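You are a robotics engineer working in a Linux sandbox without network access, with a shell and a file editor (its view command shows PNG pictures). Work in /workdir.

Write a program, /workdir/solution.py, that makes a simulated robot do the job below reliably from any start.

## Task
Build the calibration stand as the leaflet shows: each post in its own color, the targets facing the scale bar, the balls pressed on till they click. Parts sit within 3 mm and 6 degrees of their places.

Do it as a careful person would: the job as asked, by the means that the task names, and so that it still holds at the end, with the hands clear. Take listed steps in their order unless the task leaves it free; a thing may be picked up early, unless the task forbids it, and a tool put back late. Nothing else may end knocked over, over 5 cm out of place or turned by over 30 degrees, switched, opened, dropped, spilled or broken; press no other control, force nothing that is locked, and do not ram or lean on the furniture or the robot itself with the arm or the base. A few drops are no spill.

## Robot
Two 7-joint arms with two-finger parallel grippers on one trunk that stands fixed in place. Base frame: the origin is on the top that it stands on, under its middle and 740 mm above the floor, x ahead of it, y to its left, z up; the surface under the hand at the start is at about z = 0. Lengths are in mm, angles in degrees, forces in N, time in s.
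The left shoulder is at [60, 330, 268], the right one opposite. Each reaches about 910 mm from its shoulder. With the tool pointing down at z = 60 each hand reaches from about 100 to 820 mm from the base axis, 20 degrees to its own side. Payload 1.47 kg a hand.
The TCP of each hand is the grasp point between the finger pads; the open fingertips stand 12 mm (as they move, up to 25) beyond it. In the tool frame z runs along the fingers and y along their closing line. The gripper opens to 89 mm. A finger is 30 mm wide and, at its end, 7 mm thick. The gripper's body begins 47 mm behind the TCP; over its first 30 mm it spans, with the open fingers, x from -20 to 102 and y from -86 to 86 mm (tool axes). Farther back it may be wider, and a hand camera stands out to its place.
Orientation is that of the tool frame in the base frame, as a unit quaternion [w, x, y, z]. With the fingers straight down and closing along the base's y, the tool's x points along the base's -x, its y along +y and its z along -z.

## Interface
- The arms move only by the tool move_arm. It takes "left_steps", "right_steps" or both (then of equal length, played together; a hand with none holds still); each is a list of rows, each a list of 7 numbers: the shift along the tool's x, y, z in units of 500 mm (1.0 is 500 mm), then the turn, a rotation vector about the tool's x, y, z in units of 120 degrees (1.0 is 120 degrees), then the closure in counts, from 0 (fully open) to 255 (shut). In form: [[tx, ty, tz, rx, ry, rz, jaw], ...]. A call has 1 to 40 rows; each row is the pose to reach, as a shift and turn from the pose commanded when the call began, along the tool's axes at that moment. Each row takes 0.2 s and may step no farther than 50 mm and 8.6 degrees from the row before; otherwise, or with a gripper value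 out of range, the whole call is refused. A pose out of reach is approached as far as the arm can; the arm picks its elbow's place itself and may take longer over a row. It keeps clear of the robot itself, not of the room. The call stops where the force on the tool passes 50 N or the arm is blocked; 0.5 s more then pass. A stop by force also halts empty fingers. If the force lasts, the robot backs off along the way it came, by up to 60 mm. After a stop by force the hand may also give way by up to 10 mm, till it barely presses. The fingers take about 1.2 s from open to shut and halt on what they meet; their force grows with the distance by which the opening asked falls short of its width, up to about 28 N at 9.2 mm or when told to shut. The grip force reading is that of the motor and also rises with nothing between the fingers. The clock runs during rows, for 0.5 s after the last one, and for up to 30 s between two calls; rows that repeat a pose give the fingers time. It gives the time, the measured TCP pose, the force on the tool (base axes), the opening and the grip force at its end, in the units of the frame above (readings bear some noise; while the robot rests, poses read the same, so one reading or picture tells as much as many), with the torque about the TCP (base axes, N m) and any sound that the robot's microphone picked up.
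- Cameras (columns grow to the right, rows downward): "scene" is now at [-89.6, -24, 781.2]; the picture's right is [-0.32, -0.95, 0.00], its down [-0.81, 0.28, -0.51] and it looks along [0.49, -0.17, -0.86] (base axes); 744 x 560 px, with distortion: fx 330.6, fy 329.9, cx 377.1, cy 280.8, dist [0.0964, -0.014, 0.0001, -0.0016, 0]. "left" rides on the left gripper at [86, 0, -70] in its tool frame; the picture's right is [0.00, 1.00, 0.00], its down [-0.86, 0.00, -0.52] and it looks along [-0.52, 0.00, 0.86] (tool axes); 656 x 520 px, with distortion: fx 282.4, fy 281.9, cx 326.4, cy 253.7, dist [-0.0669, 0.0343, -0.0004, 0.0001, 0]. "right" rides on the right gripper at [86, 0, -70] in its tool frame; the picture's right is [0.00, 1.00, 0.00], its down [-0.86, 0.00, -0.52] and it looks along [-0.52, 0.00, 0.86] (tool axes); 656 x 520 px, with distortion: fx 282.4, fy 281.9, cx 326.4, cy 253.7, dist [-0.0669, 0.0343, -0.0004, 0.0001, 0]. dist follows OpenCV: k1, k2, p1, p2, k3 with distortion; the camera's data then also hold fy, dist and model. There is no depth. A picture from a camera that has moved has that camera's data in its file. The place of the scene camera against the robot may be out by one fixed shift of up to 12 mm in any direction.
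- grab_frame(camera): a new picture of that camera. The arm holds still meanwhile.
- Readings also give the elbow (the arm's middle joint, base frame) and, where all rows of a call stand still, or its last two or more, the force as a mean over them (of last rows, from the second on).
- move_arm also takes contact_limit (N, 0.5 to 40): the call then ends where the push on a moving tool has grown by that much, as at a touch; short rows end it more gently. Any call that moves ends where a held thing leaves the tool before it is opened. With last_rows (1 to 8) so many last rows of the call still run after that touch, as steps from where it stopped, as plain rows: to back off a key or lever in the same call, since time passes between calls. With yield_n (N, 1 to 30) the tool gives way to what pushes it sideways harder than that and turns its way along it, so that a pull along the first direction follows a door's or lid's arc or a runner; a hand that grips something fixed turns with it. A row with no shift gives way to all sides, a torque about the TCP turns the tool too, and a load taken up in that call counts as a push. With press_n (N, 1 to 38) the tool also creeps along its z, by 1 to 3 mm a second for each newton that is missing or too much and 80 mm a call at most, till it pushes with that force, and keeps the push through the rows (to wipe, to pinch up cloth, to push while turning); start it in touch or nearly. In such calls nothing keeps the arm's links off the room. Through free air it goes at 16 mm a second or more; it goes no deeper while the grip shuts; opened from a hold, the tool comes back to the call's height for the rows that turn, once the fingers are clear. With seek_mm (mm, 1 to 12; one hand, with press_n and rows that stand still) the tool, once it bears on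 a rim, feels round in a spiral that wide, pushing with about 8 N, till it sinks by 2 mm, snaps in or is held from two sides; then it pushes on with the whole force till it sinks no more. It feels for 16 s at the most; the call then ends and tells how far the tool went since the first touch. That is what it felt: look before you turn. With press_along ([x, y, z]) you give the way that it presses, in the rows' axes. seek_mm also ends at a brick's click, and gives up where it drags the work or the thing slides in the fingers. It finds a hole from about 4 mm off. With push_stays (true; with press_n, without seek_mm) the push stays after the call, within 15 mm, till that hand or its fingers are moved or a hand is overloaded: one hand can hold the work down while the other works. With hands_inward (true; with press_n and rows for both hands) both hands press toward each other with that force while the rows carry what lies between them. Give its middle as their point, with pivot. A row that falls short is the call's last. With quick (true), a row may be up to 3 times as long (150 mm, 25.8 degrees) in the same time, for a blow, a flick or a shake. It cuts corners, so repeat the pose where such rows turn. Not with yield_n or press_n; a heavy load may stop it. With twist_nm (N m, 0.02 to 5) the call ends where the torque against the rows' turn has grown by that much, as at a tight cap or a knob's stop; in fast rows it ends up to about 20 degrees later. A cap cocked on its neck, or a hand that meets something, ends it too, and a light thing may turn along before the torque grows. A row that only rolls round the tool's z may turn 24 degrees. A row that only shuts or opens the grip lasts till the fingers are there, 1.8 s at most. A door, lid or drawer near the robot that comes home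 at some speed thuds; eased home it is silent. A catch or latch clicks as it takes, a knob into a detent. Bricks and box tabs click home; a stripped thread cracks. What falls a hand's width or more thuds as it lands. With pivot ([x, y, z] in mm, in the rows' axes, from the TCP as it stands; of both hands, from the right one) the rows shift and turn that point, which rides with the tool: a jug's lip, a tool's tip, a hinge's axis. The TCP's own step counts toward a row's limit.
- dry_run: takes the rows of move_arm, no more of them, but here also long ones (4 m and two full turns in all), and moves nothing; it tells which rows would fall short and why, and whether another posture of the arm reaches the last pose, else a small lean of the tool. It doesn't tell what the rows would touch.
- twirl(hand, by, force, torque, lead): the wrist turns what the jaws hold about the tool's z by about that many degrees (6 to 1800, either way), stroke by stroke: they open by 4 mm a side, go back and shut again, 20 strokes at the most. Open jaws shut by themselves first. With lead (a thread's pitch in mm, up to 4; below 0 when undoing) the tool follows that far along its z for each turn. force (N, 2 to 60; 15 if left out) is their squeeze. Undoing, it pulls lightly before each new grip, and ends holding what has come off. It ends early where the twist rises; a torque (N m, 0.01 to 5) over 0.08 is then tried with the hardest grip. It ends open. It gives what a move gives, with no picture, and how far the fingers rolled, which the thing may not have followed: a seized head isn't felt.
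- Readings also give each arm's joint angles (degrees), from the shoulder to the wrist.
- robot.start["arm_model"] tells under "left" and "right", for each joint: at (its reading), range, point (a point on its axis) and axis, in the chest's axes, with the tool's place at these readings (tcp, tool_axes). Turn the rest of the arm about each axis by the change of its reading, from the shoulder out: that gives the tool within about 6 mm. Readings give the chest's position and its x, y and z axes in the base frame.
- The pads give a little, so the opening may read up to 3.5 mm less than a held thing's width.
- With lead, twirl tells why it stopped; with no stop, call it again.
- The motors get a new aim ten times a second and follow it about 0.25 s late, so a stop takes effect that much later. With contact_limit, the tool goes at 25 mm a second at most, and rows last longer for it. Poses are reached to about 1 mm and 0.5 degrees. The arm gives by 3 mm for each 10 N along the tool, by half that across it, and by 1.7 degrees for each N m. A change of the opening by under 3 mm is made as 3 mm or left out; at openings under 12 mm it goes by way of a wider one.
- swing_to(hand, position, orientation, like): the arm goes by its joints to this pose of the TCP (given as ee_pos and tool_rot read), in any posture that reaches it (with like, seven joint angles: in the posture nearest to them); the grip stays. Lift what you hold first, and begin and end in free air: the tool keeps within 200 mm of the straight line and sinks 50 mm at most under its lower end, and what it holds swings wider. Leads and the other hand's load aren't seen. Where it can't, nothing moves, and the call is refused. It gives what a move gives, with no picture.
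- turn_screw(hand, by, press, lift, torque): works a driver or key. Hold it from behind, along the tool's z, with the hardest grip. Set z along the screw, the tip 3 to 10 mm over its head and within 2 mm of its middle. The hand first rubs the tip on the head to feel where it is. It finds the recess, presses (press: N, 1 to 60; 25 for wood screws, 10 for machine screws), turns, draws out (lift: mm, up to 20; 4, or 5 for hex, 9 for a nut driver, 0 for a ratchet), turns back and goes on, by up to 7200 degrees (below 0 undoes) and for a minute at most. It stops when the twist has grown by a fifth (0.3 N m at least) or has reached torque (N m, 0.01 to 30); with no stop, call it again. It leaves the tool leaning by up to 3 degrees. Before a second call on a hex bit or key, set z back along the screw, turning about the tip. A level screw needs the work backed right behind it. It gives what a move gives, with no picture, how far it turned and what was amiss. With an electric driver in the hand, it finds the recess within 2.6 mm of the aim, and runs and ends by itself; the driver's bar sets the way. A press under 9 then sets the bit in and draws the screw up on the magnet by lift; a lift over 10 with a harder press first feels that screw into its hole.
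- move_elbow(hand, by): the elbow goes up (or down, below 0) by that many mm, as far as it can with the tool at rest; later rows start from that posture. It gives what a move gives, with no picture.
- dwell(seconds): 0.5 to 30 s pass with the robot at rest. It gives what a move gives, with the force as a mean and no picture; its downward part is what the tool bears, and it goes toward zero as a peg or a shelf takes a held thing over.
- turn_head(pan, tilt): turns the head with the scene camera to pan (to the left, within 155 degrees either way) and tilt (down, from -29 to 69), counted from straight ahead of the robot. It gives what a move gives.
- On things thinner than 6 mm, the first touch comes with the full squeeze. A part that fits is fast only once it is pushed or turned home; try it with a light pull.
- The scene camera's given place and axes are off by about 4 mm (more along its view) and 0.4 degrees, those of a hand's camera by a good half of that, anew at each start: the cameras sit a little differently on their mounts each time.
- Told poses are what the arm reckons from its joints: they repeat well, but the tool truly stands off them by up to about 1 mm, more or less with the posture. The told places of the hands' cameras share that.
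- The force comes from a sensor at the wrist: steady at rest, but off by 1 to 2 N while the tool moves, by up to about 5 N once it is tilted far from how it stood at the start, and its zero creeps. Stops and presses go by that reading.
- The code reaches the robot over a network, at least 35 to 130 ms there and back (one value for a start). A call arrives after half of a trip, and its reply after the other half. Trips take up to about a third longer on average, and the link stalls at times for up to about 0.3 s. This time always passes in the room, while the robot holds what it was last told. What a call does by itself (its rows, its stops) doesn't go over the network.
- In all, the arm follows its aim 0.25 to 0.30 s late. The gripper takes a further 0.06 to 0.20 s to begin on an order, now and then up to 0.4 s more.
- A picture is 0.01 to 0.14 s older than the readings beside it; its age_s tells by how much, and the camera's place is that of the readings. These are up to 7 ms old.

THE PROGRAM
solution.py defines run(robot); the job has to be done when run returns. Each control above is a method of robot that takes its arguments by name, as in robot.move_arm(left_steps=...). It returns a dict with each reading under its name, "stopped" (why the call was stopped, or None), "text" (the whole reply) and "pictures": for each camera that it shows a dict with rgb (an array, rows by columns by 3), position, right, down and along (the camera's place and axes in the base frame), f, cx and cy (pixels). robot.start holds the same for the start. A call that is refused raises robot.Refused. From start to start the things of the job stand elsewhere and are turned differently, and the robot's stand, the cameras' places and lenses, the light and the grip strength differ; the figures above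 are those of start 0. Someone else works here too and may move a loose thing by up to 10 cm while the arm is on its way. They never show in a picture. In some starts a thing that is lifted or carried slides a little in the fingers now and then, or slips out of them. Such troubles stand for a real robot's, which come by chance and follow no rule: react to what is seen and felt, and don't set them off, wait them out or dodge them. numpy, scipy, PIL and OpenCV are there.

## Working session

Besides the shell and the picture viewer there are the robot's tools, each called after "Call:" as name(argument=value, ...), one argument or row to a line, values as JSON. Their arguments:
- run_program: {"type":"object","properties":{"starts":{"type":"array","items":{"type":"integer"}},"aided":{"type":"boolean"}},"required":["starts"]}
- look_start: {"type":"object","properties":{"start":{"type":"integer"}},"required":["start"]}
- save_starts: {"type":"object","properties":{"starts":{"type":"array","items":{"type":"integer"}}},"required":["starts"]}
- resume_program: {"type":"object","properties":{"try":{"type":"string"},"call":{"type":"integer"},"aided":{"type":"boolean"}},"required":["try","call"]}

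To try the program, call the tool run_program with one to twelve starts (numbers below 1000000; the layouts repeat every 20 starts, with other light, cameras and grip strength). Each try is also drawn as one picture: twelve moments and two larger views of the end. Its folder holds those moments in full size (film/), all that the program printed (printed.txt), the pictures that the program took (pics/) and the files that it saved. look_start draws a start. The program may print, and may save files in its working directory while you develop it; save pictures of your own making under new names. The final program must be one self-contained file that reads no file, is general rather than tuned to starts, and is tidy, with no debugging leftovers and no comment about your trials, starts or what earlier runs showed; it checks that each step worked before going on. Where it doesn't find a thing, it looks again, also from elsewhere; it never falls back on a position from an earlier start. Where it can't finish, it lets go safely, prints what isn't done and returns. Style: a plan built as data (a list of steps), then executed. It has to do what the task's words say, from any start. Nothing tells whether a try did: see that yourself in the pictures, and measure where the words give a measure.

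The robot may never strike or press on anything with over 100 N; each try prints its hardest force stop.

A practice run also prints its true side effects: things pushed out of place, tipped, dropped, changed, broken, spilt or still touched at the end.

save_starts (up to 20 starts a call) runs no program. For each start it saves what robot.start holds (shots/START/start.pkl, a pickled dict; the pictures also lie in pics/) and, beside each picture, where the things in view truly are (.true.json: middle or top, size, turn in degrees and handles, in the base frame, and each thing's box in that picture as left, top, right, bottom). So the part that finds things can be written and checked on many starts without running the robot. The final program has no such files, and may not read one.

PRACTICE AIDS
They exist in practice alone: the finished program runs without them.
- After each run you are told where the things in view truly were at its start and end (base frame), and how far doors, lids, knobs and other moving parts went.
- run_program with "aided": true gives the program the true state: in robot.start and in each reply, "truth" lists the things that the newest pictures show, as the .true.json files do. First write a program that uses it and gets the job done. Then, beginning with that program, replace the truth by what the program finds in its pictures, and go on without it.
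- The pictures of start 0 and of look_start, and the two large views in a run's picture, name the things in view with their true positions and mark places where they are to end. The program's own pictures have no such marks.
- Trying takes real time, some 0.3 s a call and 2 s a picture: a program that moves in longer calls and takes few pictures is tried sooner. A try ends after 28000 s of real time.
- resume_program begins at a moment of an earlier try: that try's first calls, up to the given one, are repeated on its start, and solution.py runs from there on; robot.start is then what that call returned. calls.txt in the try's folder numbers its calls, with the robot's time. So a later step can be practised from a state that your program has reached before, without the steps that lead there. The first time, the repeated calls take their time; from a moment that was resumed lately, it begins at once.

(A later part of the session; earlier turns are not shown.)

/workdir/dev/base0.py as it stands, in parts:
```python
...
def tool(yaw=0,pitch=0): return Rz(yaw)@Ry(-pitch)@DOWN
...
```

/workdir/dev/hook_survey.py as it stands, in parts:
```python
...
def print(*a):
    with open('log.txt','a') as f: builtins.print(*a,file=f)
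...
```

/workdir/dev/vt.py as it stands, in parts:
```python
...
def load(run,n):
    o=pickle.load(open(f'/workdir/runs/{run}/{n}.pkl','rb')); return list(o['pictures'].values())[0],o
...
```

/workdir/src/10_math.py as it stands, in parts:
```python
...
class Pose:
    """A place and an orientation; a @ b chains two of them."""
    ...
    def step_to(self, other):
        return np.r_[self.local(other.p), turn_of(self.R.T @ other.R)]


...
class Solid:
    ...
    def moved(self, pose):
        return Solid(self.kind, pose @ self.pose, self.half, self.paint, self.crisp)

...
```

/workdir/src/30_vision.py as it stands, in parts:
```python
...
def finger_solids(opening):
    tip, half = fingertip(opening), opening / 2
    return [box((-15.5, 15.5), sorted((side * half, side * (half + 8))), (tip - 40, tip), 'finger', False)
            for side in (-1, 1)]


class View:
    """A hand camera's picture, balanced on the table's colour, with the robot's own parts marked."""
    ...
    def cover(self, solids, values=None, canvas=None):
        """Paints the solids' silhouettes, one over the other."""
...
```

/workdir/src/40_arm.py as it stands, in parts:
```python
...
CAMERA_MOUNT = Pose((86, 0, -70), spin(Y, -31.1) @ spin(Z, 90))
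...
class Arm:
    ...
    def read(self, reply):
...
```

```bash
cd /workdir && cat src/30_vision.py src/40_arm.py
```

```text
# ---------------------------------------------------------------- pictures

def tone(rgb):
    """Brightness and two colour contrasts, scaled so that a distance of 1 is a plain difference."""
    rgb = np.asarray(rgb, np.float32)
    total = rgb.sum(-1) + 45
    return np.stack([np.log(total), 5 * (rgb[..., 0] - rgb[..., 2]) / total,
                     5 * (rgb[..., 0] - rgb[..., 1]) / total], -1)


def finger_solids(opening):
    tip, half = fingertip(opening), opening / 2
    return [box((-15.5, 15.5), sorted((side * half, side * (half + 8))), (tip - 40, tip), 'finger', False)
            for side in (-1, 1)]


class View:
    """A hand camera's picture, balanced on the table's colour, with the robot's own parts marked."""

    def __init__(self, picture, arm):
        self.arm = arm
        left, _, right = np.linalg.svd(np.array([picture['right'], picture['down'], picture['along']]).T)
        self.told = Pose(picture['position'], left @ right)
        self.focal = np.array([picture['f'], picture.get('fy', picture['f'])])
        self.centre = np.array([picture['cx'], picture['cy']])
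        self.lens = np.array(picture.get('dist', np.zeros(5)), float)
        self.rgb = picture['rgb'].astype(np.float32)
        self.tool, self.opening = arm.pose, arm.opening
        self.fingers = finger_solids(arm.opening)
        self.hidden = self.robot_mask()
        self.balance()

    @property
    def pose(self):
        return self.told.nudged(self.arm.camera_error)

    def robot_mask(self):
        """Where the arms are, but for this hand's fingertips."""
        tip, half = fingertip(self.opening), self.opening / 2
        hand = [box((-20, 28), (-50, 50), (-60, -43), 'white')]
        hand += [box((-17, 17), sorted((side * (half + 2), side * (half + 24))), (tip - 62, tip - 34), 'finger')
                 for side in (-1, 1)]
        hand += [box((-10, 10), sorted((side * (half + 10), side * (half + 43))), (tip - 85, tip - 46), 'finger')
                 for side in (-1, 1)]
        solids = [s.moved(self.tool) for s in hand] + HEAD_POLE
        for arm in (self.arm, self.arm.other):
            centres, radii = arm.body()
            count = (arm.chain.links <= 4).sum() if arm is self.arm else len(radii)
            solids += [sphere(c, r + 6, 'white') for c, r in zip(centres[:count], radii) if c[2] > r]
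            solids.append(rod(*arm.chain.shoulder[:2], (0, 12), 67, 'white'))
        return self.cover(solids) > 0

    def cover(self, solids, values=None, canvas=None):
        """Paints the solids' silhouettes, one over the other."""
        canvas = np.zeros(self.rgb.shape[:2], np.uint8) if canvas is None else canvas
        pose = self.pose
        for solid, value in zip(solids, values or itertools.repeat(1)):
            points = solid.outline(pose.p, max(2.0, solid.half.max() / 12))[0]
            points = points[unit(pose.local(points))[:, 2] > 0.3]
            if len(points) > 2:
                hull = cv2.convexHull(np.round(self.pixels(points, pose)).astype(np.int32))
                cv2.fillConvexPoly(canvas, hull, value)
        return canvas

    def balance(self):
        uv = np.mgrid[4:self.rgb.shape[1]:8, 4:self.rgb.shape[0]:8].reshape(2, -1).T
        colours = self.rgb[uv[:, 1], uv[:, 0]]
        wooden = (self.rays(uv)[:, 2] < -0.2) & ~self.hidden[uv[:, 1], uv[:, 0]]
        wooden &= colours[:, 0] > 1.25 * colours[:, 2]
        if wooden.sum() > 100:
            colours = colours[wooden]
            colours = colours[colours.sum(1) > 0.6 * np.percentile(colours.sum(1), 80)]
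            self.rgb *= np.float32(PAINTS['wood']) / np.maximum(np.median(colours, 0), 1)

    def pixels(self, points, pose=None):
        q = (pose or self.pose).local(points)
        depth = np.maximum(q[..., 2], 0.25 * norm(q))
        x, y = q[..., 0] / depth, q[..., 1] / depth
        k1, k2, p1, p2, k3 = self.lens
        r2 = x * x + y * y
        near = np.minimum(r2, 2.5)
        gain = 1 + near * (k1 + near * (k2 + near * k3))
        return self.centre + self.focal * np.stack([x * gain + 2 * p1 * x * y + p2 * (r2 + 2 * x * x),
                                                    y * gain + 2 * p2 * x * y + p1 * (r2 + 2 * y * y)], -1)

    def rays(self, uv):
        matrix = np.array([[self.focal[0], 0, self.centre[0]], [0, self.focal[1], self.centre[1]], [0, 0, 1]])
        flat_uv = cv2.undistortPoints(np.asarray(uv, float).reshape(-1, 1, 2), matrix, self.lens).reshape(-1, 2)
        return unit(np.c_[flat_uv, np.ones(len(flat_uv))] @ self.pose.R.T)

    def shows(self, uv, border=4):
        height, width = self.hidden.shape
        u, v = np.moveaxis(np.round(uv).astype(int), -1, 0)
        inside = (u >= border) & (u < width - border) & (v >= border) & (v < height - border)
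        return inside & ~self.hidden[np.clip(v, 0, height - 1), np.clip(u, 0, width - 1)]

    def sample(self, uv, image=None):
        uv = uv.astype(np.float32)
        return cv2.remap(self.rgb if image is None else image, uv[..., 0], uv[..., 1], cv2.INTER_LINEAR,
                         borderMode=cv2.BORDER_REPLICATE)


# ---------------------------------------------------------------- the arms

MAX_OPENING = 88.9
CAMERA_MOUNT = Pose((86, 0, -70), spin(Y, -31.1) @ spin(Z, 90))
HEAD_POLE = [rod(0, 0, (0, 90), 52, 'black'), rod(0, 0, (90, 115), 78, 'black'),
             rod(0, 0, (0, 760), 35, 'black').moved(Pose((0, 0, 110), spin(Y, -10)))]
# Capsules round the right arm's links, stretched upright, from its shoulder: link, two ends, radius.
LIMBS = [(0, (0, 0, -262), (0, 0, 0), 48), (0, (0, -15, 0), (0, 40, 0), 48),
         (1, (0, 85, 0), (0, 85, 130), 44), (1, (0, 85, 130), (0, 0, 130), 46),
         (2, (0, 0, 160), (0, 0, 220), 44), (2, (20, 0, 255), (52, 0, 293), 46),
         (3, (52, -35, 293), (52, -75, 293), 44), (3, (-15, -55, 310), (-25, 0, 420), 46),
         (4, (-25, 0, 460), (-25, 0, 510), 42), (4, (-25, -25, 545), (-25, -55, 635), 36),
         (5, (-25, 0, 635), (-101, 0, 635), 42), (5, (-101, 0, 675), (-101, 0, 730), 39)]
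SELF_GAP = 20.0


def fingertip(opening):
    """How far the fingertips stand beyond the TCP."""
    return np.sqrt(55.0 ** 2 - (opening / 2 - 9) ** 2) - 30.0


def hand_beads(opening):
    """Spheres (x, y, z, radius) that cover the gripper and its camera, in the tool frame."""
    tip, half = fingertip(opening), opening / 2
    beads = [(3, y, -68, 24) for y in (-28, 0, 28)] + [(2, y, -100, 30) for y in (-22, 22)]
    beads += [(0, y, -135, 37) for y in (-14, 14)] + [(91, 0, -77, 19), (65, 0, -100, 10), (45, 0, -115, 12)]
    for side in (-1, 1):
        for x, back in itertools.product((-14.5, -5, 5, 14.5), (1, 10, 20, 32)):
            beads += [(x, side * (half + y), tip - back, 1) for y in (1, 6.5 + 0.15 * back)]
        beads += [(x, side * (half + 10), tip - 44, 12) for x in (-5, 5)]
        beads += [(0, side * (half + 24), tip - 56, 12), (0, side * (half + 31), tip - 70, 12)]
    return np.array(beads, float)


def thing_beads(shape):
    """Spheres that cover a part, in its own frame."""
    beads = []
    for solid in shape:
        h = solid.half
        if solid.kind == 'ball':
            beads.append(np.r_[solid.pose.p, h[0]][None])
        elif h.min() > 1:
            radius = h.min() if solid.kind == 'rod' else 1.0
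            axes = [np.linspace(radius - a, a - radius, 1 + int(np.ceil((a - radius) / 6))) for a in h]
            centres = solid.pose(np.array(list(itertools.product(*axes))))
            beads.append(np.c_[centres, np.full(len(centres), radius)])
    return np.vstack(beads)


def gap_to(solids, centres, radii):
    """Least gap between spheres and solids, over the last axis of the spheres."""
    return (distance_to([s for s in solids if s.half.min() > 0.5], centres) - radii).min(-1)


def gap_between(a, a_radii, b, b_radii):
    squares = (a ** 2).sum(-1)[..., None] + (b ** 2).sum(-1)[..., None, :] - 2 * a @ np.swapaxes(b, -1, -2)
    return (np.sqrt(np.maximum(squares, 0)) - a_radii[:, None] - b_radii).min((-1, -2))


class Chain:
    """Kinematics of one arm, from the model that the robot gives."""

    def __init__(self, model, chest):
        back, points, axes = Pose(chest), [], []
        for point, axis, at in zip(np.array(model['point']), model['axis'], model['at']):
            points.append(back(point))
            axes.append(np.round(back.R @ axis))
            back = back @ Pose(point, spin(axis, -at)) @ Pose(-point)
        self.points, self.axes = np.array(points), np.array(axes)
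        self.tool = Pose(back(model['tcp']), np.round(back.R @ np.array(model['tool_axes']).T))
        self.low, self.high = np.array(model['range']).T
        self.shoulder = self.points[1]
        beads = [(link, *(self.shoulder + point * [1, self.axes[0, 2], 1]), radius) for link, a, b, radius in LIMBS
                 for point in np.linspace(a, b, 1 + int(np.ceil(norm(np.subtract(a, b)) / 45)))]
        beads = np.array(beads)
        self.links, self.centres, self.radii = beads[:, 0].astype(int), beads[:, 1:4], beads[:, 4]

    def forward(self, postures):
        """For each posture: the centres of the links' spheres, the TCP and the tool's axes."""
        q = np.atleast_2d(postures)
        turn, shift = np.tile(EYE, (len(q), 1, 1)), np.zeros((len(q), 3))
        centres = np.zeros((len(q), len(self.links), 3))
        for i, (point, axis) in enumerate(zip(self.points, self.axes)):
            step = spin(axis, q[:, i])
            shift = shift + np.einsum('nij,nj->ni', turn, point - step @ point)
            turn = turn @ step
            centres[:, self.links == i] = self.centres[self.links == i] @ turn.transpose(0, 2, 1) + shift[:, None]
        return centres, turn @ self.tool.p + shift, turn @ self.tool.R

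    def pose(self, posture):
        _, p, R = self.forward(posture)
        return Pose(p[0], R[0])

    def postures(self, pose, step=3.0):
        """All postures that reach a pose, in closed form for each angle of the last joint."""
        P, A = self.points, self.axes
        q7 = np.arange(self.low[6] + 1, self.high[6], step)
        hand = pose @ self.tool.inverse()
        link6 = hand.R @ spin(A[6], -q7)
        reach = hand(P[6]) + link6 @ (P[5] - P[6]) - self.shoulder
        upper, fore = P[3] - P[1], P[5] - P[3]
        bend = ((reach ** 2).sum(1) - upper @ upper - fore @ fore) / (2 * norm(upper) * norm(fore))
        keep = np.abs(bend) < 1
        if not keep.any():
            return np.zeros((0, 7))
        q7, link6, u = q7[keep], link6[keep], unit(reach[keep])
        q4 = np.degrees(np.arccos(bend[keep]) + np.arctan2(upper[0], upper[2]) - np.arctan2(fore[0], fore[2]))
        elbow = spin(Y, q4)
        u0 = unit(upper + elbow @ fore)
        v0 = np.cross(Y, u0)
        lean = (link6[:, :, 1] * u).sum(1)
        across = link6[:, :, 1] - lean[:, None] * u
        cosine = -lean * (elbow[:, :, 2] * u0).sum(1) / ((elbow[:, :, 2] * v0).sum(1) * (norm(across) + 1e-9))
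        sine, found = np.sqrt(np.clip(1 - cosine ** 2, 0, 1)), []
        for side, s in itertools.product((1, -1), (1, -1)):
            v = cosine[:, None] * unit(across) + side * sine[:, None] * np.cross(u, unit(across))
            link3 = np.stack([u, v, np.cross(u, v)], 2) @ np.stack([u0, v0, np.cross(u0, v0)], 1)
            wrist = (link3 @ elbow).transpose(0, 2, 1) @ link6
            q1 = np.arctan2(s * link3[:, 1, 2], s * link3[:, 0, 2]) * A[0, 2]
            q2 = s * np.arccos(np.clip(link3[:, 2, 2], -1, 1))
            q3 = np.arctan2(s * link3[:, 2, 1], -s * link3[:, 2, 0]) * A[2, 2]
            q5 = np.arctan2(-wrist[:, 0, 1], wrist[:, 1, 1]) * A[4, 2]
            q6 = np.arctan2(-wrist[:, 2, 0], wrist[:, 2, 2])
            found.append(np.c_[np.degrees(np.c_[q1, q2, q3]), q4, np.degrees(np.c_[q5, q6]), q7][np.abs(cosine) < 1])
        q = np.vstack(found)
        return q[self.slack(q) > 3]

    def slack(self, q):
        return np.minimum(q - self.low, self.high - q).min(-1)

    def strain(self, q):
        """Small for postures with the elbow up, away from the joints' ends and from singular ones."""
        return ((q[:, 2] / 70) ** 2 + (q[:, 4] / 80) ** 2 + (np.maximum(0, 22 - self.slack(q)) / 9) ** 2
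                + (np.maximum(0, 20 - np.abs(q[:, 5])) / 10) ** 2 + (np.maximum(0, 50 - q[:, 3]) / 12) ** 2)


class Arm:
    """One arm: its readings, where it can go, and its moves."""

    def __init__(self, robot, side, world):
        self.robot, self.side, self.world, self.other = robot, side, world, None
        self.chain = Chain(robot.start['arm_model'][side], np.array(robot.start['chest position']))
        self.camera_error, self.calibrated = np.zeros(6), False
        self.jaw, self.load, self.grip, self.parked = 0, None, None, False
        self.random = np.random.default_rng(0)
        self.read(robot.start)

    def read(self, reply):
        w, *xyz = reply[self.side + '_tool_rot']
        self.pose = Pose(reply[self.side + '_ee_pos'], Rotation.from_quat([*xyz, w]).as_matrix())
        self.posture = np.array(reply[self.side + '_joint angles'])
        self.force = np.array(reply[self.side + '_force'])
        self.opening = reply[self.side + '_opening']
        if self.load:
            self.load.pose = self.pose @ self.grip
        return reply

    # -- clearance

    def beads(self, opening=None):
        """Spheres round the hand and what it holds, in the tool frame."""
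        beads = hand_beads(self.opening if opening is None else opening)
        if self.load:
            held = thing_beads(self.load.shape)
            beads = np.vstack([beads, np.c_[self.grip(held[:, :3]), held[:, 3]]])
        return beads

    def body(self):
        """Centres and radii of spheres round the whole arm as it stands."""
        beads = self.beads()
        beads = beads[beads[:, 3] > 3]
        centres = np.vstack([self.chain.forward(self.posture)[0][0], self.pose(beads[:, :3])])
        return centres, np.r_[self.chain.radii, beads[:, 3]]

    def gaps(self, postures, beads, room):
        """For each posture: the gaps from the links to the room, the hand to the room, and the robot to itself."""
        links, radii = self.chain.links, self.chain.radii
        centres, p, R = self.chain.forward(postures)
        hand = beads[:, :3] @ R.transpose(0, 2, 1) + p[:, None]
        bulk = (beads[:, 3] > 3) | (np.arange(len(beads)) % 5 == 0)
        moving = np.concatenate([centres[:, links >= 1], hand[:, bulk]], 1)
        sizes = np.r_[radii[links >= 1], beads[bulk, 3]]
        order = np.r_[links[links >= 1], np.full(bulk.sum(), 7)]
        own = [gap_between(moving, sizes, *self.other.body()), gap_to(HEAD_POLE, moving, sizes) + 10]
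        for far, near, allowance in ((4, 1, 0), (5, 2, 0), (7, 4, 10)):
            own.append(allowance + gap_between(moving[:, order >= far], sizes[order >= far],
                                               centres[:, links <= near], radii[links <= near]))
        limbs = gap_to(room, centres[:, links >= 2], radii[links >= 2])
        return limbs, gap_to(room, hand, beads[:, 3]), np.min(own, 0)

    def reach(self, poses, beads=None, room=None):
        """The best posture for the first of some nearby poses that leads on to the others, and its cost."""
        beads = self.beads() if beads is None else beads
        room = self.world.room(self.load) if room is None else room
        first = last = None
        for pose in poses:
            q = self.chain.postures(pose)
            if last is not None and len(q):
                apart = np.abs(last[:, None] - q).max(-1)
                near = apart.min(1) < 40
                q, first, cost = q[apart.argmin(1)[near]], first[near], cost[near]
            if not len(q):
                return None, np.inf
            if last is None:
                first = q = q[np.argsort(self.chain.strain(q))[:70]]
                cost = np.abs(q - self.posture).max(1) / 500
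            limbs, _, own = self.gaps(q, beads, room)
            cost = cost + (self.chain.strain(q) + (np.maximum(0, 45 - own) / 12) ** 2
                           + (np.maximum(0, 60 - limbs) / 20) ** 2) / len(poses)
            clear = (limbs > 25) & (own > SELF_GAP)
            if not clear.any():
                return None, np.inf
            first, last, cost = first[clear], q[clear], cost[clear]
        return first[cost.argmin()], cost.min()

    # -- routes through free air

    def sweep_is_clear(self, a, b, beads, room):
        """Whether the arm may go straight, by its joints, from one posture to another."""
        shares = np.linspace(0, 1, 6 + int(np.abs(b - a).max() / 4))
        q = a + shares[:, None] * (b - a)
        p = self.chain.forward(q)[1]
        if norm(p - p[0] - shares[:, None] * (p[-1] - p[0])).max() > 150 or p[:, 2].min() < p[[0, -1], 2].min() - 30:
            return False
        gone = np.minimum(shares, 1 - shares) * norm(p[-1] - p[0])
        for gap, wanted, gain in zip(self.gaps(q, beads, room), (35, 35, SELF_GAP + 4), (0, 0.1, 0)):
            if (gap < np.minimum(wanted, gap[[0, -1]].min() - 2 + gain * gone)).any():
                return False
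        return True

    def lifted(self, posture, height):
        q = self.chain.postures(self.chain.pose(posture).shifted(height * Z))
        return [q[np.abs(q - posture).sum(1).argmin()]] if len(q) else []

    def route(self, goal, roam):
        """Postures to pass on the way to the goal: straight, over the top, or by way of random high places."""
        beads, room = self.beads(), self.world.room(self.load)
        nodes = [self.posture, goal]
        for end, height in itertools.product(nodes[:2], (70, 150, 250)):
            nodes += self.lifted(end, height)
        for _ in range(roam):
            pose = Pose(self.random.uniform((180, -380, 200), (500, 380, 520)) + Y * self.chain.shoulder[1],
                        pointing(self.random.uniform(-180, 180), self.random.uniform(-25, 25)))
            posture = self.reach([pose], beads, room)[0]
            if posture is not None and gap_to(room, pose(beads[:, :3]), beads[:, 3]) > 40:
                nodes.append(posture)
        q = np.array(nodes)
        costs, checked = np.abs(q[:, None] - q).max(-1) + 50, set()
        for _ in range(400):
            before = dijkstra(costs, indices=0, return_predecessors=True)[1]
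            if before[1] < 0:
                break
            path = [1]
            while path[0]:
                path.insert(0, before[path[0]])
            for edge in zip(path, path[1:]):
                if edge not in checked and not self.sweep_is_clear(q[edge[0]], q[edge[1]], beads, room):
                    costs[edge] = costs[edge[::-1]] = np.inf
                    break
                checked.add(edge)
            else:
                return q[path[1:]]
        return None

    def travel(self, pose, posture):
        """Swings to a pose in the given posture."""
        if not self.other.parked:
            self.other.parked = self.parked = True
            self.other.park()
        self.parked = False
        for roam in (0, 25, 60):
            route = self.route(posture, roam)
            if route is None:
                continue
            try:
                for stop in route[:-1]:
                    self.swing(self.chain.pose(stop), stop)
                self.swing(pose, posture)
                return self.read(self.robot.dwell(seconds=0.5))
            except self.robot.Refused:
                continue
        raise Trouble(f'the {self.side} arm has no clear way')

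    def swing(self, pose, posture):
        *xyz, w = Rotation.from_matrix(pose.R).as_quat().tolist()
        reply = self.robot.swing_to(hand=self.side, position=pose.p.tolist(), orientation=[w, *xyz],
                                    like=posture.tolist())
        self.check_load(self.read(reply))
        if reply['stopped']:
            raise Trouble(f"the {self.side} arm was stopped: {reply['stopped']}")

    def park(self):
        """Takes the hand high and out to its own side."""
        side = np.sign(self.chain.shoulder[1])
        poses = [Pose((230, 620 * side, 400), pointing(yaw * side)) for yaw in (-90, -135, 180, -45)]
        pose, (posture, _) = min(((pose, self.reach([pose])) for pose in poses), key=lambda o: o[1][1])
        if posture is None:
            raise Trouble(f'the {self.side} arm has no place to wait')
        self.travel(pose, posture)
        self.parked = True

    # -- straight moves

    def rows(self, goal, stride):
        step = self.pose.step_to(goal)
        count = int(max(1, np.ceil(norm(step[:3]) / stride), np.ceil(norm(step[3:]) / 5)))
        row = np.r_[step[:3] / 500, step[3:] / 120]
        return [[*(row * min(k / count, 1)).tolist(), self.jaw] for k in range(1, count + 3)]

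    def can_slide(self, goal):
        return 'short' not in self.robot.dry_run(**{self.side + '_steps': self.rows(goal, 40)})['text']

    def slide(self, goal, stride=20.0, **options):
        """Moves the tool straight to a pose and lets it settle."""
        self.parked = False
        reply = self.read(self.robot.move_arm(**{self.side + '_steps': self.rows(goal, stride)}, **options))
        self.check_load(reply)
        return reply

    def set_opening(self, opening):
        self.jaw = int(np.clip(round(255 * (1 - opening / MAX_OPENING)), 0, 255))
        self.read(self.robot.move_arm(**{self.side + '_steps': [[0.0] * 6 + [self.jaw]] * 2}))

    def check_load(self, reply):
        pass

    def picture(self):
        return View(self.robot.grab_frame(camera=self.side)['pictures'][self.side], self)
```

```bash
cd /workdir && cat dev/hook_survey.py dev/dims.py dev/vt.py; ls runs; ls runs/006_start1 runs/006_start1/pics
```

```text
import pickle,time,builtins
def print(*a):
    with open('log.txt','a') as f: builtins.print(*a,file=f)
TABLE=box((-2000,2000),(-2000,2000),(-100,0),'wood'); WALL=box((780,900),(-2000,2000),(0,2000),'wood')
class World:
    def room(self,skip=None): return [TABLE,WALL,box((230,800),(-900,900),(0,275),'wood')]
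SURVEY=[('right',330,-130,400,0),('right',330,-430,400,-70),('right',430,-480,420,180),('right',430,-200,420,180),
        ('left',330,130,400,0),('left',430,100,420,180),('left',430,380,420,180)]
class Spy:
    def __init__(s,r): s.r=r; s.start=r.start; s.Refused=r.Refused; s.last=r.start
    def __getattr__(s,n):
        def f(**k):
            try: o=getattr(s.r,n)(**k)
            except s.r.Refused as e: print('REFUSED',n,e); raise
            if n=='swing_to':
                h=k['hand']; d=np.abs(np.array(o[h+'_joint angles'])-s.last[h+'_joint angles']).max()
                print(n,h,np.round(k['position']),'d',round(d),'dt',round(o['time']-s.last['time'],1),'off',np.abs(np.array(o[h+'_joint angles'])-k['like']).max().round(1),o[h+'_joint angles'],np.round(k['like']))
            if 'time' in o: s.last=o
            return o
        return f
def run(robot):
    robot=Spy(robot); w=World(); A={s:Arm(robot,s,w) for s in ('left','right')}
    A['left'].other,A['right'].other=A['right'],A['left']
    views=[View(robot.start['pictures'][s],A[s]) for s in A]
    for a in A.values(): a.slide(a.pose.shifted(Z*max(0,340-a.pose.p[2])),40)
    for s,x,y,z,yaw in SURVEY:
        a=A[s]; pose=Pose((x,y,z),pointing(yaw))
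        if not a.other.parked: a.parked=True; a.other.park()
        t=time.process_time(); q,c=a.reach([pose]); t1=time.process_time()
        a.travel(pose,q); views.append(a.picture()); print('cpu',round(t1-t,2),round(time.process_time()-t1,2))
    out=[]
    for v in views:
        d=dict(v.__dict__); d['arm']=v.arm.side; d['told']=(v.told.p,v.told.R); d['tool']=(v.tool.p,v.tool.R); del d['fingers']; d['rgb']=d['rgb'].astype(np.float16); out.append(d)
    pickle.dump(out,open('views.pkl','wb'))
import sys; sys.path.insert(0,'/workdir/dev')
exec(open('/workdir/src/10_math.py').read())
from vt import load
from scipy.optimize import least_squares
np.set_printoptions(precision=2,suppress=True,linewidth=160)
PAINT=dict(wood=(200,165,105),black=(35,35,36),slate=(62,64,65),gray=(140,140,138),steel=(150,148,145),white=(205,203,198),red=(150,25,30),yellow=(185,140,20),blue=(25,75,135),ink=(25,22,18),paper=(190,180,165),holder=(85,85,83),alu=(200,200,200))
class View:
    def __init__(s,p):
        s.img=p['rgb'].astype(np.float32); U,_,V=np.linalg.svd(np.array([p['right'],p['down'],p['along']]).T)
        s.told=Pose(p['position'],U@V); s.f=np.array([p['f'],p['fy']]); s.c=np.array([p['cx'],p['cy']]); s.d=np.array(p['dist'])
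    def px(s,P,pose):
        q=pose.local(P); x,y=q[...,0]/q[...,2],q[...,1]/q[...,2]; r=x*x+y*y; k1,k2,p1,p2,k3=s.d
        g=1+r*(k1+r*(k2+r*k3))
        return np.stack([x*g+2*p1*x*y+p2*(r+2*x*x),y*g+p1*(r+2*y*y)+2*p2*x*y],-1)*s.f+s.c
    def rays(s,uv,pose):
        K=np.array([[s.f[0],0,s.c[0]],[0,s.f[1],s.c[1]],[0,0,1]])
        n=cv2.undistortPoints(np.asarray(uv,float).reshape(-1,1,2),K,s.d).reshape(-1,2)
        return unit(np.c_[n,np.ones(len(n))]@pose.R.T)
    def at(s,uv):
        uv=uv.astype(np.float32); return cv2.remap(s.img,uv[...,0],uv[...,1],cv2.INTER_CUBIC,borderMode=cv2.BORDER_REPLICATE)
def measure(v,pose,solids,reach,gap=2.):
    out=[]
    cols=np.array([PAINT[s.paint] for s in solids]+[PAINT['wood']],float)
    for i,s in enumerate(solids):
        if not s.crisp: continue
        P,T=s.outline(pose.p,gap)
        if not len(P): continue
        uv=v.px(P,pose); t=unit(v.px(P+T*.1,pose)-uv); n=t[:,::-1]*[1,-1]
        ok=(uv[:,0]>8)&(uv[:,0]<648)&(uv[:,1]>8)&(uv[:,1]<450)&(pose.local(P)[:,2]>20)&~((uv[:,1]>295)&(np.abs(uv[:,0]-326)>95))
        P,uv,t,n=P[ok],uv[ok],t[ok],n[ok]
        if not len(P): continue
        ids=[cast(solids,pose.p,v.rays(uv+k*n,pose))[0] for k in (-2,-.3,.3,2)]
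        ok=((ids[1]==i)!=(ids[2]==i))&(ids[0]==ids[1])&(ids[2]==ids[3])
        d=cols[ids[2]]-cols[ids[1]]; ok&=norm(d)>25
        P,uv,t,n,d=P[ok],uv[ok],t[ok],n[ok],d[ok]
        if not len(P): continue
        k=np.arange(-reach-1,reach+1.01,.25)
        prof=sum(v.at(uv[:,None]+k[None,:,None]*n[:,None]+a*t[:,None]) for a in (-.8,0,.8))/3
        prof=(prof*unit(d)[:,None]).sum(-1); g=prof[:,6:]-prof[:,:-6]; kk=k[3:-3]
        j=np.clip(g.argmax(1),1,g.shape[1]-2); r=np.arange(len(j)); a,b,c=g[r,j-1],g[r,j],g[r,j+1]
        off=kk[j]+.25*np.clip(.5*(a-c)/np.minimum(a-2*b+c,-1e-6),-1,1)
        ok=(b>10)&(b>=a)&(b>=c)
        out.append((i,s.pose.local(P[ok])/s.half,n[ok],(uv+off[:,None]*n)[ok],np.minimum(b[ok]/50,1)))
    return out
def fitdims(views,hands,build,dims,sig,viewsig=.4,reaches=(6,4,3,2,2)):
    names=list(dims); d0=np.array([dims[k] for k in names],float); sg=np.array([sig.get(k,3) for k in names])
    nh=max(hands)+1; x=np.r_[d0,np.zeros(6*nh+6*len(views))]; nd=len(d0)
    def poses(x): return [v.told.nudged(x[nd+6*h:nd+6*h+6]+x[nd+6*nh+6*i:nd+6*nh+6*i+6]) for i,(v,h) in enumerate(zip(views,hands))]
    for reach in reaches:
        S=build(dict(zip(names,x))); M=[measure(v,p,S,reach) for v,p in zip(views,poses(x))]
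        def res(x,raw=False):
            S=build(dict(zip(names,x))); r=[]
            for v,p,m in zip(views,poses(x),M):
                P=np.vstack([S[i].pose(L*S[i].half) for i,L,_,_,_ in m]); n,uv,w=[np.concatenate([e[k] for e in m]) for k in (2,3,4)]
                r.append(((v.px(P,p)-uv)*n).sum(1)*(1 if raw else w))
            if raw: return r
            r=np.concatenate(r); c=reach*.2; r=np.sign(r)*c*np.sqrt(np.log1p((r/c)**2))
            return np.r_[r/1.,(x[:nd]-d0)/sg,x[nd:nd+6*nh]/np.tile([2,2,2,.3,.3,.3],nh),x[nd+6*nh:]/np.tile([viewsig]*3+[.05]*3,len(views))]
        x=least_squares(res,x,max_nfev=6).x
    print({k:round(float(a),2) for k,a in zip(names,x)}); print('cam',x[nd:nd+6*nh].reshape(-1,6)); print('views',x[nd+6*nh:].reshape(-1,6).std(0),'res',np.array([np.median(np.abs(r)) for r in res(x,True)]))
    return build(dict(zip(names,x))),poses(x),x
def overlay(v,pose,solids,s=3,pad=10):
    P=np.vstack([q.outline(pose.p,1.5)[0] for q in solids]); 
    vis=cast(solids,pose.p,unit(P-pose.p))[1]>norm(P-pose.p)-1
    uv=v.px(P[vis],pose); lo=np.maximum(uv.min(0).astype(int)-pad,0); hi=np.minimum(uv.max(0).astype(int)+pad,[656,520])
    im=cv2.resize((255*(v.img[lo[1]:hi[1],lo[0]:hi[0],::-1]/255)**.7).astype(np.uint8),None,fx=s,fy=s,interpolation=cv2.INTER_CUBIC)
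    for a in ((uv-lo+.5)*s-.5).round().astype(int): cv2.circle(im,tuple(int(b) for b in a),0,(0,255,0),1)
    return im[::-1,::-1]
def stack(ims):
    w=max(i.shape[1] for i in ims); return np.vstack([np.pad(i,((0,0),(0,w-i.shape[1]),(0,0))) for i in ims])
import pickle,cv2,numpy as np,glob,json
def load(run,n):
    o=pickle.load(open(f'/workdir/runs/{run}/{n}.pkl','rb')); return list(o['pictures'].values())[0],o
def crop(img,x0,y0,x1,y1,s,gamma=1.0,grid=10,flip=False):
    c=img[y0:y1,x0:x1,::-1]
    c=(255*(c/255.)**gamma).astype(np.uint8)
    c=cv2.resize(c,None,fx=s,fy=s,interpolation=cv2.INTER_CUBIC)
    if grid:
        for x in range((x0//grid+1)*grid,x1,grid):
            X=int((x-x0+.5)*s); cv2.line(c,(X,0),(X,6),(0,255,0),1)
            if x%(2*grid)==0: cv2.putText(c,str(x),(X-12,18),0,.4,(0,255,0),1)
        for y in range((y0//grid+1)*grid,y1,grid):
            Y=int((y-y0+.5)*s); cv2.line(c,(0,Y),(6,Y),(0,255,0),1)
            if y%(2*grid)==0: cv2.putText(c,str(y),(8,Y+4),0,.4,(0,255,0),1)
    return c
002_start0
003_start0
004_start6
005_start4
006_start1
006_start10
006_start12
006_start14
006_start17
006_start18
006_start2
006_start3
runs/006_start1:
calls.txt
film
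film.png
log.txt
pics
printed.txt
solution.py
views.pkl

runs/006_start1/pics:
000_left.json
000_left.png
000_right.json
000_right.png
000_scene.json
000_scene.png
008_right.json
008_right.png
012_right.json
012_right.png
016_right.json
016_right.png
019_right.json
019_right.png
025_left.json
025_left.png
029_left.json
029_left.png
032_left.json
032_left.png
```

```bash
cd /workdir && cat runs/006_start1/log.txt | cut -c1-200; cat runs/006_start1/calls.txt | cut -c1-150 | tail -8; python3 -c "
import json;print(json.dumps(json.load(open('shots/1/pics/000_scene.true.json')))[:2500])"; ls shots/1 shots/1/pics; cat runs/006_start1/pics/008_right.json
```

```text
swing_to left [230. 620. 400.] d 98 dt 2.7 off 1.9 [-58.8, -25.5, -0.8, 113.1, -0.1, 92.6, -59.4] [-61. -26.   1. 113.   0.  92. -60.]
swing_to right [ 330. -130.  400.] d 43 dt 1.6 off 0.3 [43.5, -25.9, -5.0, 113.4, -2.2, 92.2, -141.1] [  44.  -26.   -5.  113.   -2.   92. -141.]
cpu 0.01 0.06
swing_to right [ 330. -430.  400.] d 55 dt 2.0 off 1.0 [-11.7, -34.5, -5.5, 119.3, -3.1, 95.3, -126.5] [ -11.  -35.   -6.  119.   -3.   95. -126.]
cpu 0.01 0.06
swing_to right [ 430. -480.  420.] d 106 dt 3.0 off 0.5 [-16.4, -12.6, -4.7, 98.4, -1.1, 94.3, -20.9] [-16. -13.  -5.  99.  -1.  94. -21.]
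cpu 0.01 0.07
swing_to right [ 430. -200.  420.] d 39 dt 2.5 off 1.0 [11.2, -14.0, 6.5, 99.7, 1.7, 94.4, 17.7] [ 12. -14.   6. 100.   1.  94.  18.]
cpu 0.01 0.07
swing_to right [ 230. -620.  400.] d 64 dt 3.0 off 0.4 [-52.3, -25.4, -5.1, 112.9, -2.2, 92.6, 78.1] [-52. -26.  -6. 113.  -2.  92.  78.]
swing_to left [330. 130. 400.] d 94 dt 2.6 off 0.5 [35.5, -25.5, 0.8, 113.1, 0.3, 92.5, -143.7] [  35.  -26.    1.  113.    0.   92. -144.]
cpu 0.02 0.05
swing_to left [430. 100. 420.] d 176 dt 4.3 off 5.7 [40.4, -5.4, -8.0, 91.2, -0.5, 94.4, 32.6] [ 46.  -6. -13.  91.  -1.  94.  33.]
cpu 0.01 0.06
swing_to left [430. 380. 420.] d 41 dt 2.5 off 0.2 [-0.4, -17.7, -5.6, 103.2, -1.8, 94.5, -5.8] [ -1. -18.  -6. 103.  -2.  94.  -6.]
cpu 0.01 0.06
20 27.6 s dwell
21 27.6 s grab_frame
22 31.9 s swing_to
23 33.0 s dwell
24 33.0 s grab_frame
25 35.5 s swing_to
26 36.6 s dwell
27 36.6 s grab_frame
{"time_s": 0.0, "things": [{"name": "blue post", "centre": [380.0, 265.0, 64.0], "size": [14.0, 14.0, 110.0], "yaw": -90.0, "tilt": 0, "foot_top_z": [9.0, 119.0], "box": [234, 275, 253, 294]}, {"name": "red post", "centre": [380.0, 205.0, 49.0], "size": [14.0, 14.0, 80.0], "yaw": -90.0, "tilt": 0, "foot_top_z": [9.0, 89.0], "box": [261, 276, 272, 289]}, {"name": "yellow post", "centre": [380.0, 145.0, 79.0], "size": [14.0, 14.0, 140.0], "yaw": -90.0, "tilt": 0, "foot_top_z": [9.0, 149.0], "box": [275, 260, 292, 284]}, {"name": "checkered target", "centre": [310.0, 245.0, 43.0], "size": [50.0, 6.0, 68.0], "yaw": -90.0, "tilt": 0, "foot_top_z": [9.0, 77.0], "box": [242, 300, 267, 313]}, {"name": "checkered target", "centre": [310.0, 165.0, 43.0], "size": [50.0, 6.0, 68.0], "yaw": -90.0, "tilt": 0, "foot_top_z": [9.0, 77.0], "box": [271, 293, 294, 306]}, {"name": "scale bar", "centre": [172.0, -332.0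, 6.0], "size": [170.0, 24.0, 12.0], "yaw": 89.0, "tilt": 0, "foot_top_z": [0.0, 12.0], "box": [425, 295, 474, 315]}, {"name": "white ball", "centre": [464.0, -218.0, 24.0], "size": [38.0, 38.0, 48.0], "yaw": 63.0, "tilt": 0, "foot_top_z": [0.0, 48.0], "box": [385, 232, 396, 244]}, {"name": "white ball", "centre": [209.0, -9.0, 24.0], "size": [38.0, 38.0, 48.0], "yaw": -58.0, "tilt": 0, "foot_top_z": [0.0, 48.0], "box": [342, 310, 355, 324]}, {"name": "white ball", "centre": [429.0, -349.0, 24.0], "size": [38.0, 38.0, 48.0], "yaw": -64.0, "tilt": 0, "foot_top_z": [0.0, 48.0], "box": [423, 232, 434, 244]}, {"name": "leaflet", "centre": [652.0, -46.0, 133.0], "size": [420.0, 193.0, 265.0], "yaw": -87.0, "tilt": 0, "foot_top_z": [0.0, 265.0], "box": [241, 129, 393, 247]}, {"name": "calibration plate", "centre": [325.0, -50.0, 20.0], "size": [230.0, 140.0, 40.0], "yaw": -90.0, "tilt": 0, "foot_top_z": [0.0, 40.0], "box": [314, 258, 393, 313]}]}
shots/1:
pics
start.pkl

shots/1/pics:
000_left.json
000_left.png
000_left.true.json
000_right.json
000_right.png
000_right.true.json
000_scene.json
000_scene.png
000_scene.true.json
{"position": [243.7, -129.9, 470.1], "right": [0.001, 1.0, 0.0037], "down": [0.8548, -0.0027, 0.5189], "along": [0.5189, 0.0027, -0.8548], "f": 282.4, "cx": 326.4, "cy": 253.7, "fy": 281.9, "dist": [-0.0669, 0.0343, -0.0004, 0.0001, 0], "model": "radial", "age_s": 0.027}
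```

```bash
cd /workdir && cat > dev/lib.py <<'E'
import sys,glob,pickle,json,time,types
for f in sorted(glob.glob('/workdir/src/*.py')): exec(compile(open(f).read(),f,'exec'))
np.set_printoptions(precision=2,suppress=True,linewidth=170)
class FakeArm:
    def __init__(s,side): s.side=side; s.camera_error=np.zeros(6); s.calibrated=False
def load_views(path,arms=None):
    arms=arms or {s:FakeArm(s) for s in ('left','right')}; out=[]
    for d in pickle.load(open(path,'rb')):
        v=View.__new__(View); v.__dict__.update(d); v.arm=arms[d['arm']]; v.told=Pose(*d['told']); v.tool=Pose(*d['tool'])
        v.rgb=d['rgb'].astype(np.float32); v.fingers=finger_solids(v.opening); out.append(v)
    return out
def bgr(v,mask=True):
    im=np.clip(v.rgb[...,::-1],0,255).astype(np.uint8).copy()
    if mask:
        m=v.hidden|(v.cover([s.moved(v.tool) for s in v.fingers])>0)
        cs,_=cv2.findContours(m.astype(np.uint8),cv2.RETR_LIST,cv2.CHAIN_APPROX_NONE); cv2.drawContours(im,cs,-1,(255,0,255),1)
    return im
def grid(ims,n):
    h=max(i.shape[0] for i in ims); w=max(i.shape[1] for i in ims)
    ims=[np.pad(i,((0,h-i.shape[0]),(0,w-i.shape[1]),(0,0))) for i in ims]
    while len(ims)%n: ims.append(np.zeros_like(ims[0]))
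    return np.vstack([np.hstack(ims[i:i+n]) for i in range(0,len(ims),n)])
E
python3 - <<'E'
exec(open('/workdir/dev/lib.py').read())
V=load_views('runs/006_start17/views.pkl')
cv2.imwrite('v/a.png',grid([bgr(v) for v in V],3))
E
```

```text
(no output)
```

View /workdir/v/a.png

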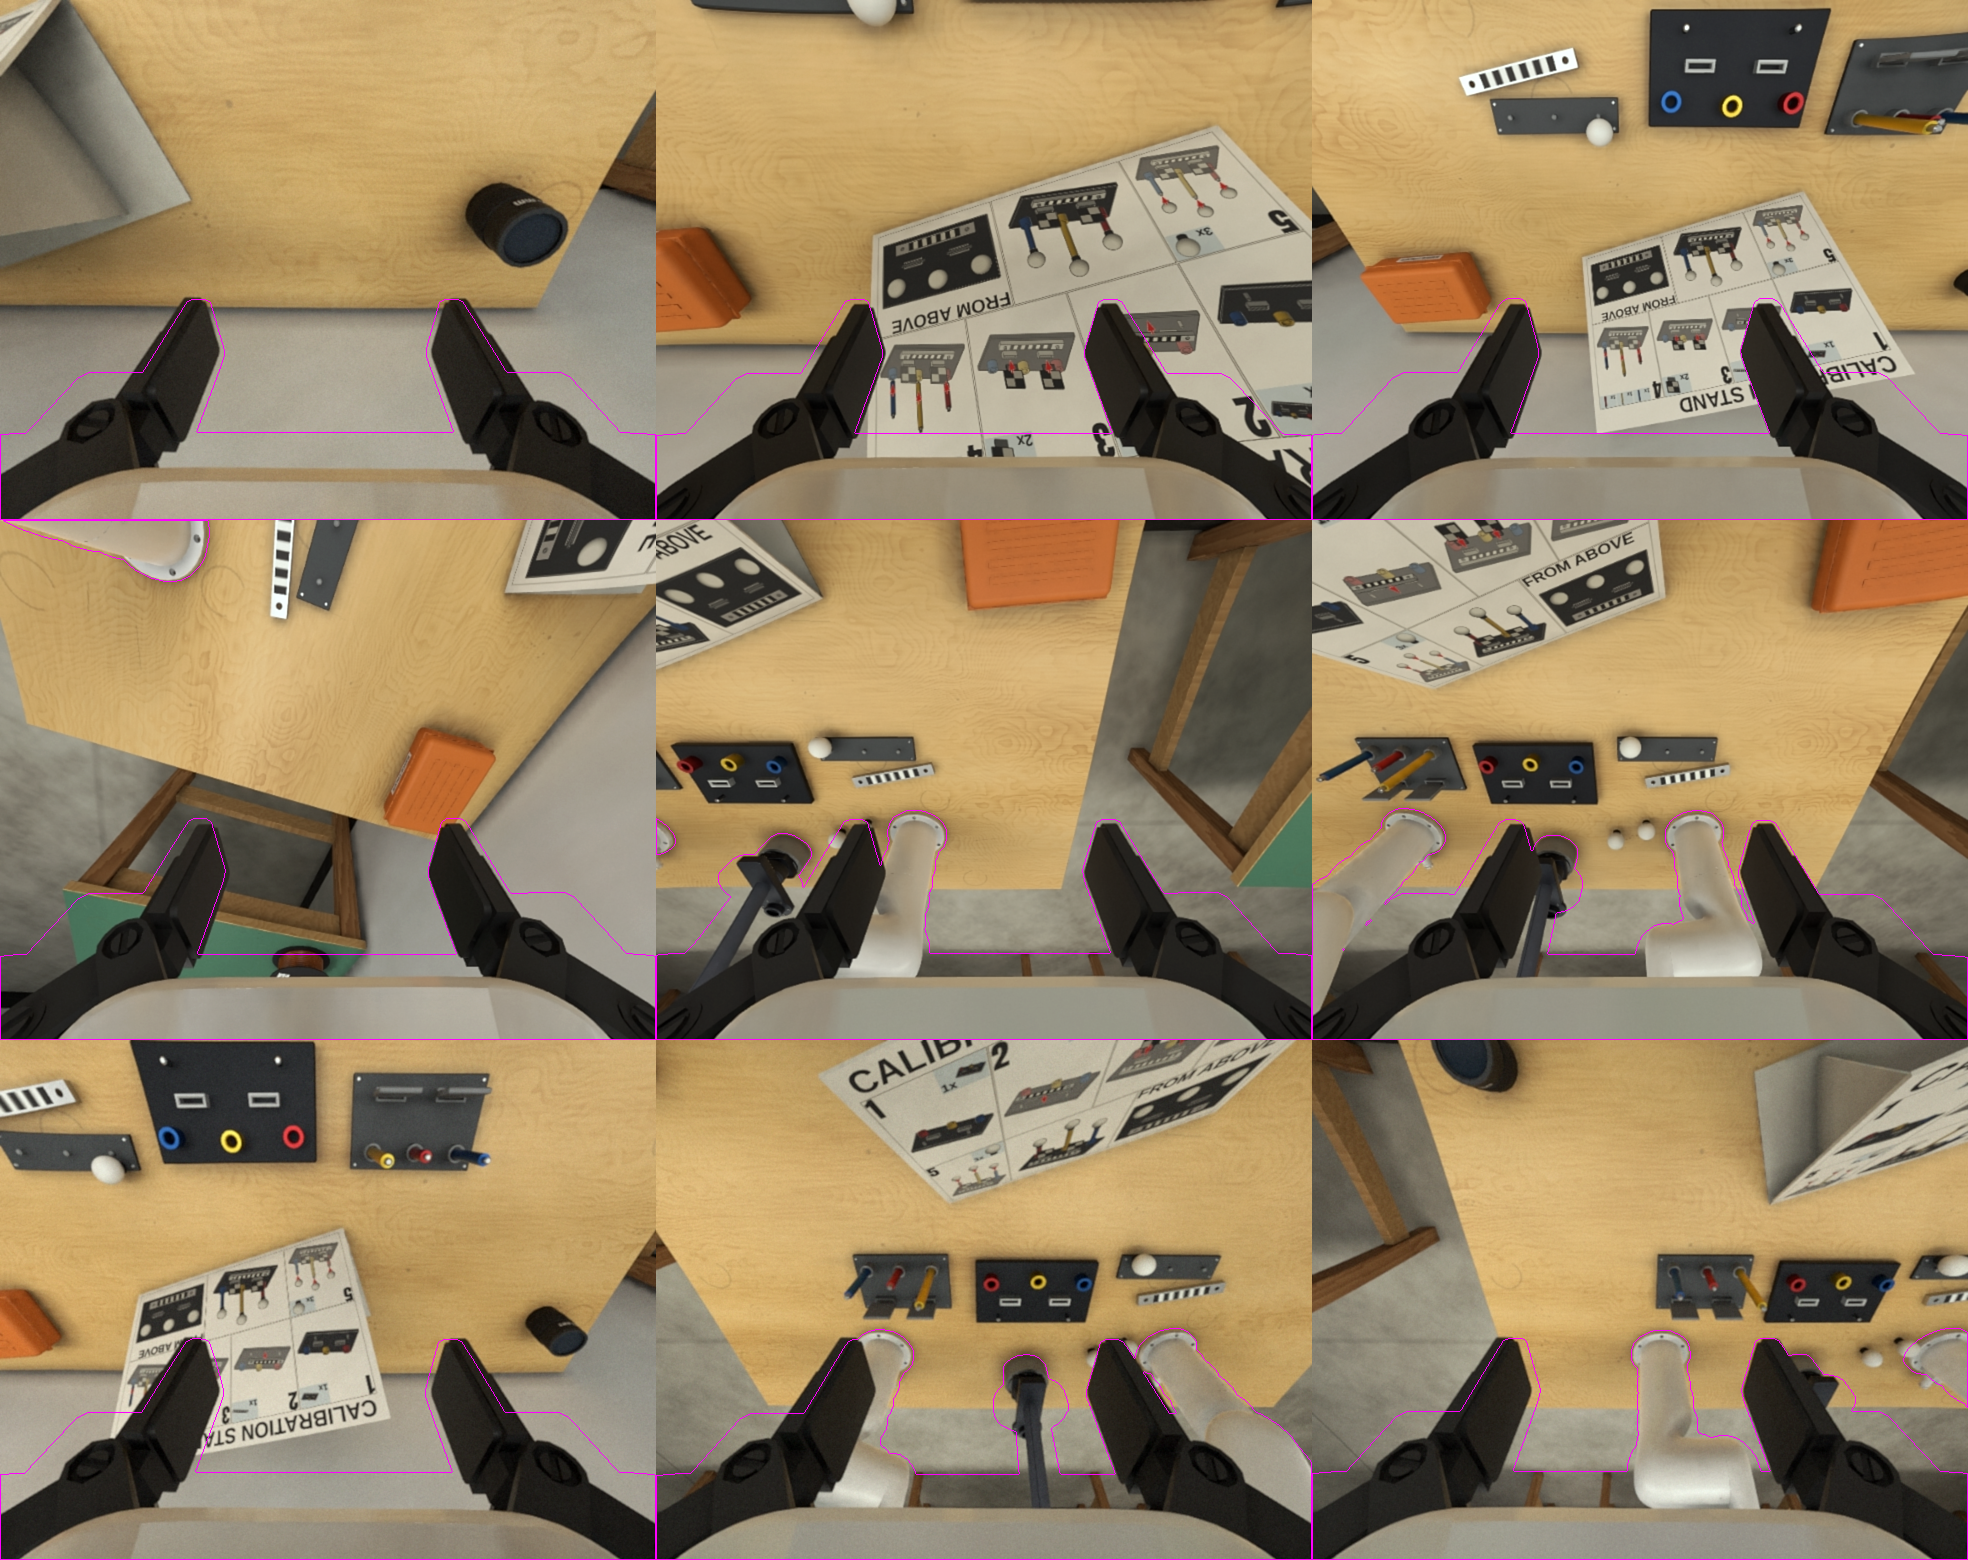

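```bash
cd /workdir && python3 - <<'E'
exec(open('/workdir/dev/lib.py').read())
for run in ('006_start17','006_start1'):
  V=load_views(f'runs/{run}/views.pkl')
  for v in V: print(v.arm.side,(v.tool@CAMERA_MOUNT).step_to(v.told))
E
ls runs/004_start6/*.pkl | tr '\n' ' '; python3 - <<'E'
import sys; sys.path.insert(0,'/workdir/dev')
from vt import *
ims=[]
for run,n in (('004_start6','pr0'),('004_start6','pr4'),('004_start6','kl0'),('004_start6','kl3'),('002_start0','bar0'),('002_start0','ball0')):
    ims.append(load(run,n)[0]['rgb'][...,::-1])
cv2.imwrite('/workdir/v/a.png',np.vstack([np.hstack(ims[:3]),np.hstack(ims[3:])]))
E
```

```text
left [ 0.67  0.64 -0.4   0.    0.01  0.02]
right [-0.3   0.63 -0.08 -0.    0.02 -0.02]
right [-0.47  0.72 -0.03 -0.06  0.01 -0.04]
right [-0.14  0.73  0.25 -0.04  0.09 -0.02]
right [ 0.44  0.3  -0.47 -0.14 -0.04  0.03]
right [ 0.64  0.19 -0.39 -0.04 -0.04 -0.02]
left [ 0.9   0.69 -0.48  0.04  0.07 -0.03]
left [-1.13  0.47 -0.19 -0.03 -0.02 -0.04]
left [-0.97  0.93 -0.37 -0.04  0.03  0.  ]
left [-0.7   1.34  0.11 -0.07  0.    0.06]
right [ 0.2   0.12 -0.39 -0.08  0.03  0.08]
right [ 0.38 -0.08 -0.37 -0.05 -0.04  0.04]
right [-0.34  0.16 -0.32 -0.01 -0.03  0.03]
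right [-0.2   0.88  0.25  0.04 -0.07  0.02]
right [-0.1   1.22 -0.13  0.01 -0.09 -0.  ]
left [-0.66  1.39  0.02 -0.01 -0.04  0.1 ]
left [ 0.71  0.23 -0.61 -0.03 -0.07  0.03]
left [ 0.43  0.24 -0.79 -0.06 -0.03  0.12]
runs/004_start6/f0.pkl runs/004_start6/f1.pkl runs/004_start6/f2.pkl runs/004_start6/f3.pkl runs/004_start6/g0.pkl runs/004_start6/g1.pkl runs/004_start6/g2.pkl runs/004_start6/g3.pkl runs/004_start6/g4.pkl runs/004_start6/g5.pkl runs/004_start6/g6.pkl runs/004_start6/gp.pkl runs/004_start6/kl0.pkl runs/004_start6/kl1.pkl runs/004_start6/kl2.pkl runs/004_start6/kl3.pkl runs/004_start6/kl4.pkl runs/004_start6/kl5.pkl runs/004_start6/pl0.pkl runs/004_start6/pl1.pkl runs/004_start6/pl2.pkl runs/004_start6/pl3.pkl runs/004_start6/pr0.pkl runs/004_start6/pr1.pkl runs/004_start6/pr2.pkl runs/004_start6/pr3.pkl runs/004_start6/pr4.pkl runs/004_start6/pr5.pkl runs/004_start6/pr6.pkl runs/004_start6/pr7.pkl runs/004_start6/pr8.pkl 
```

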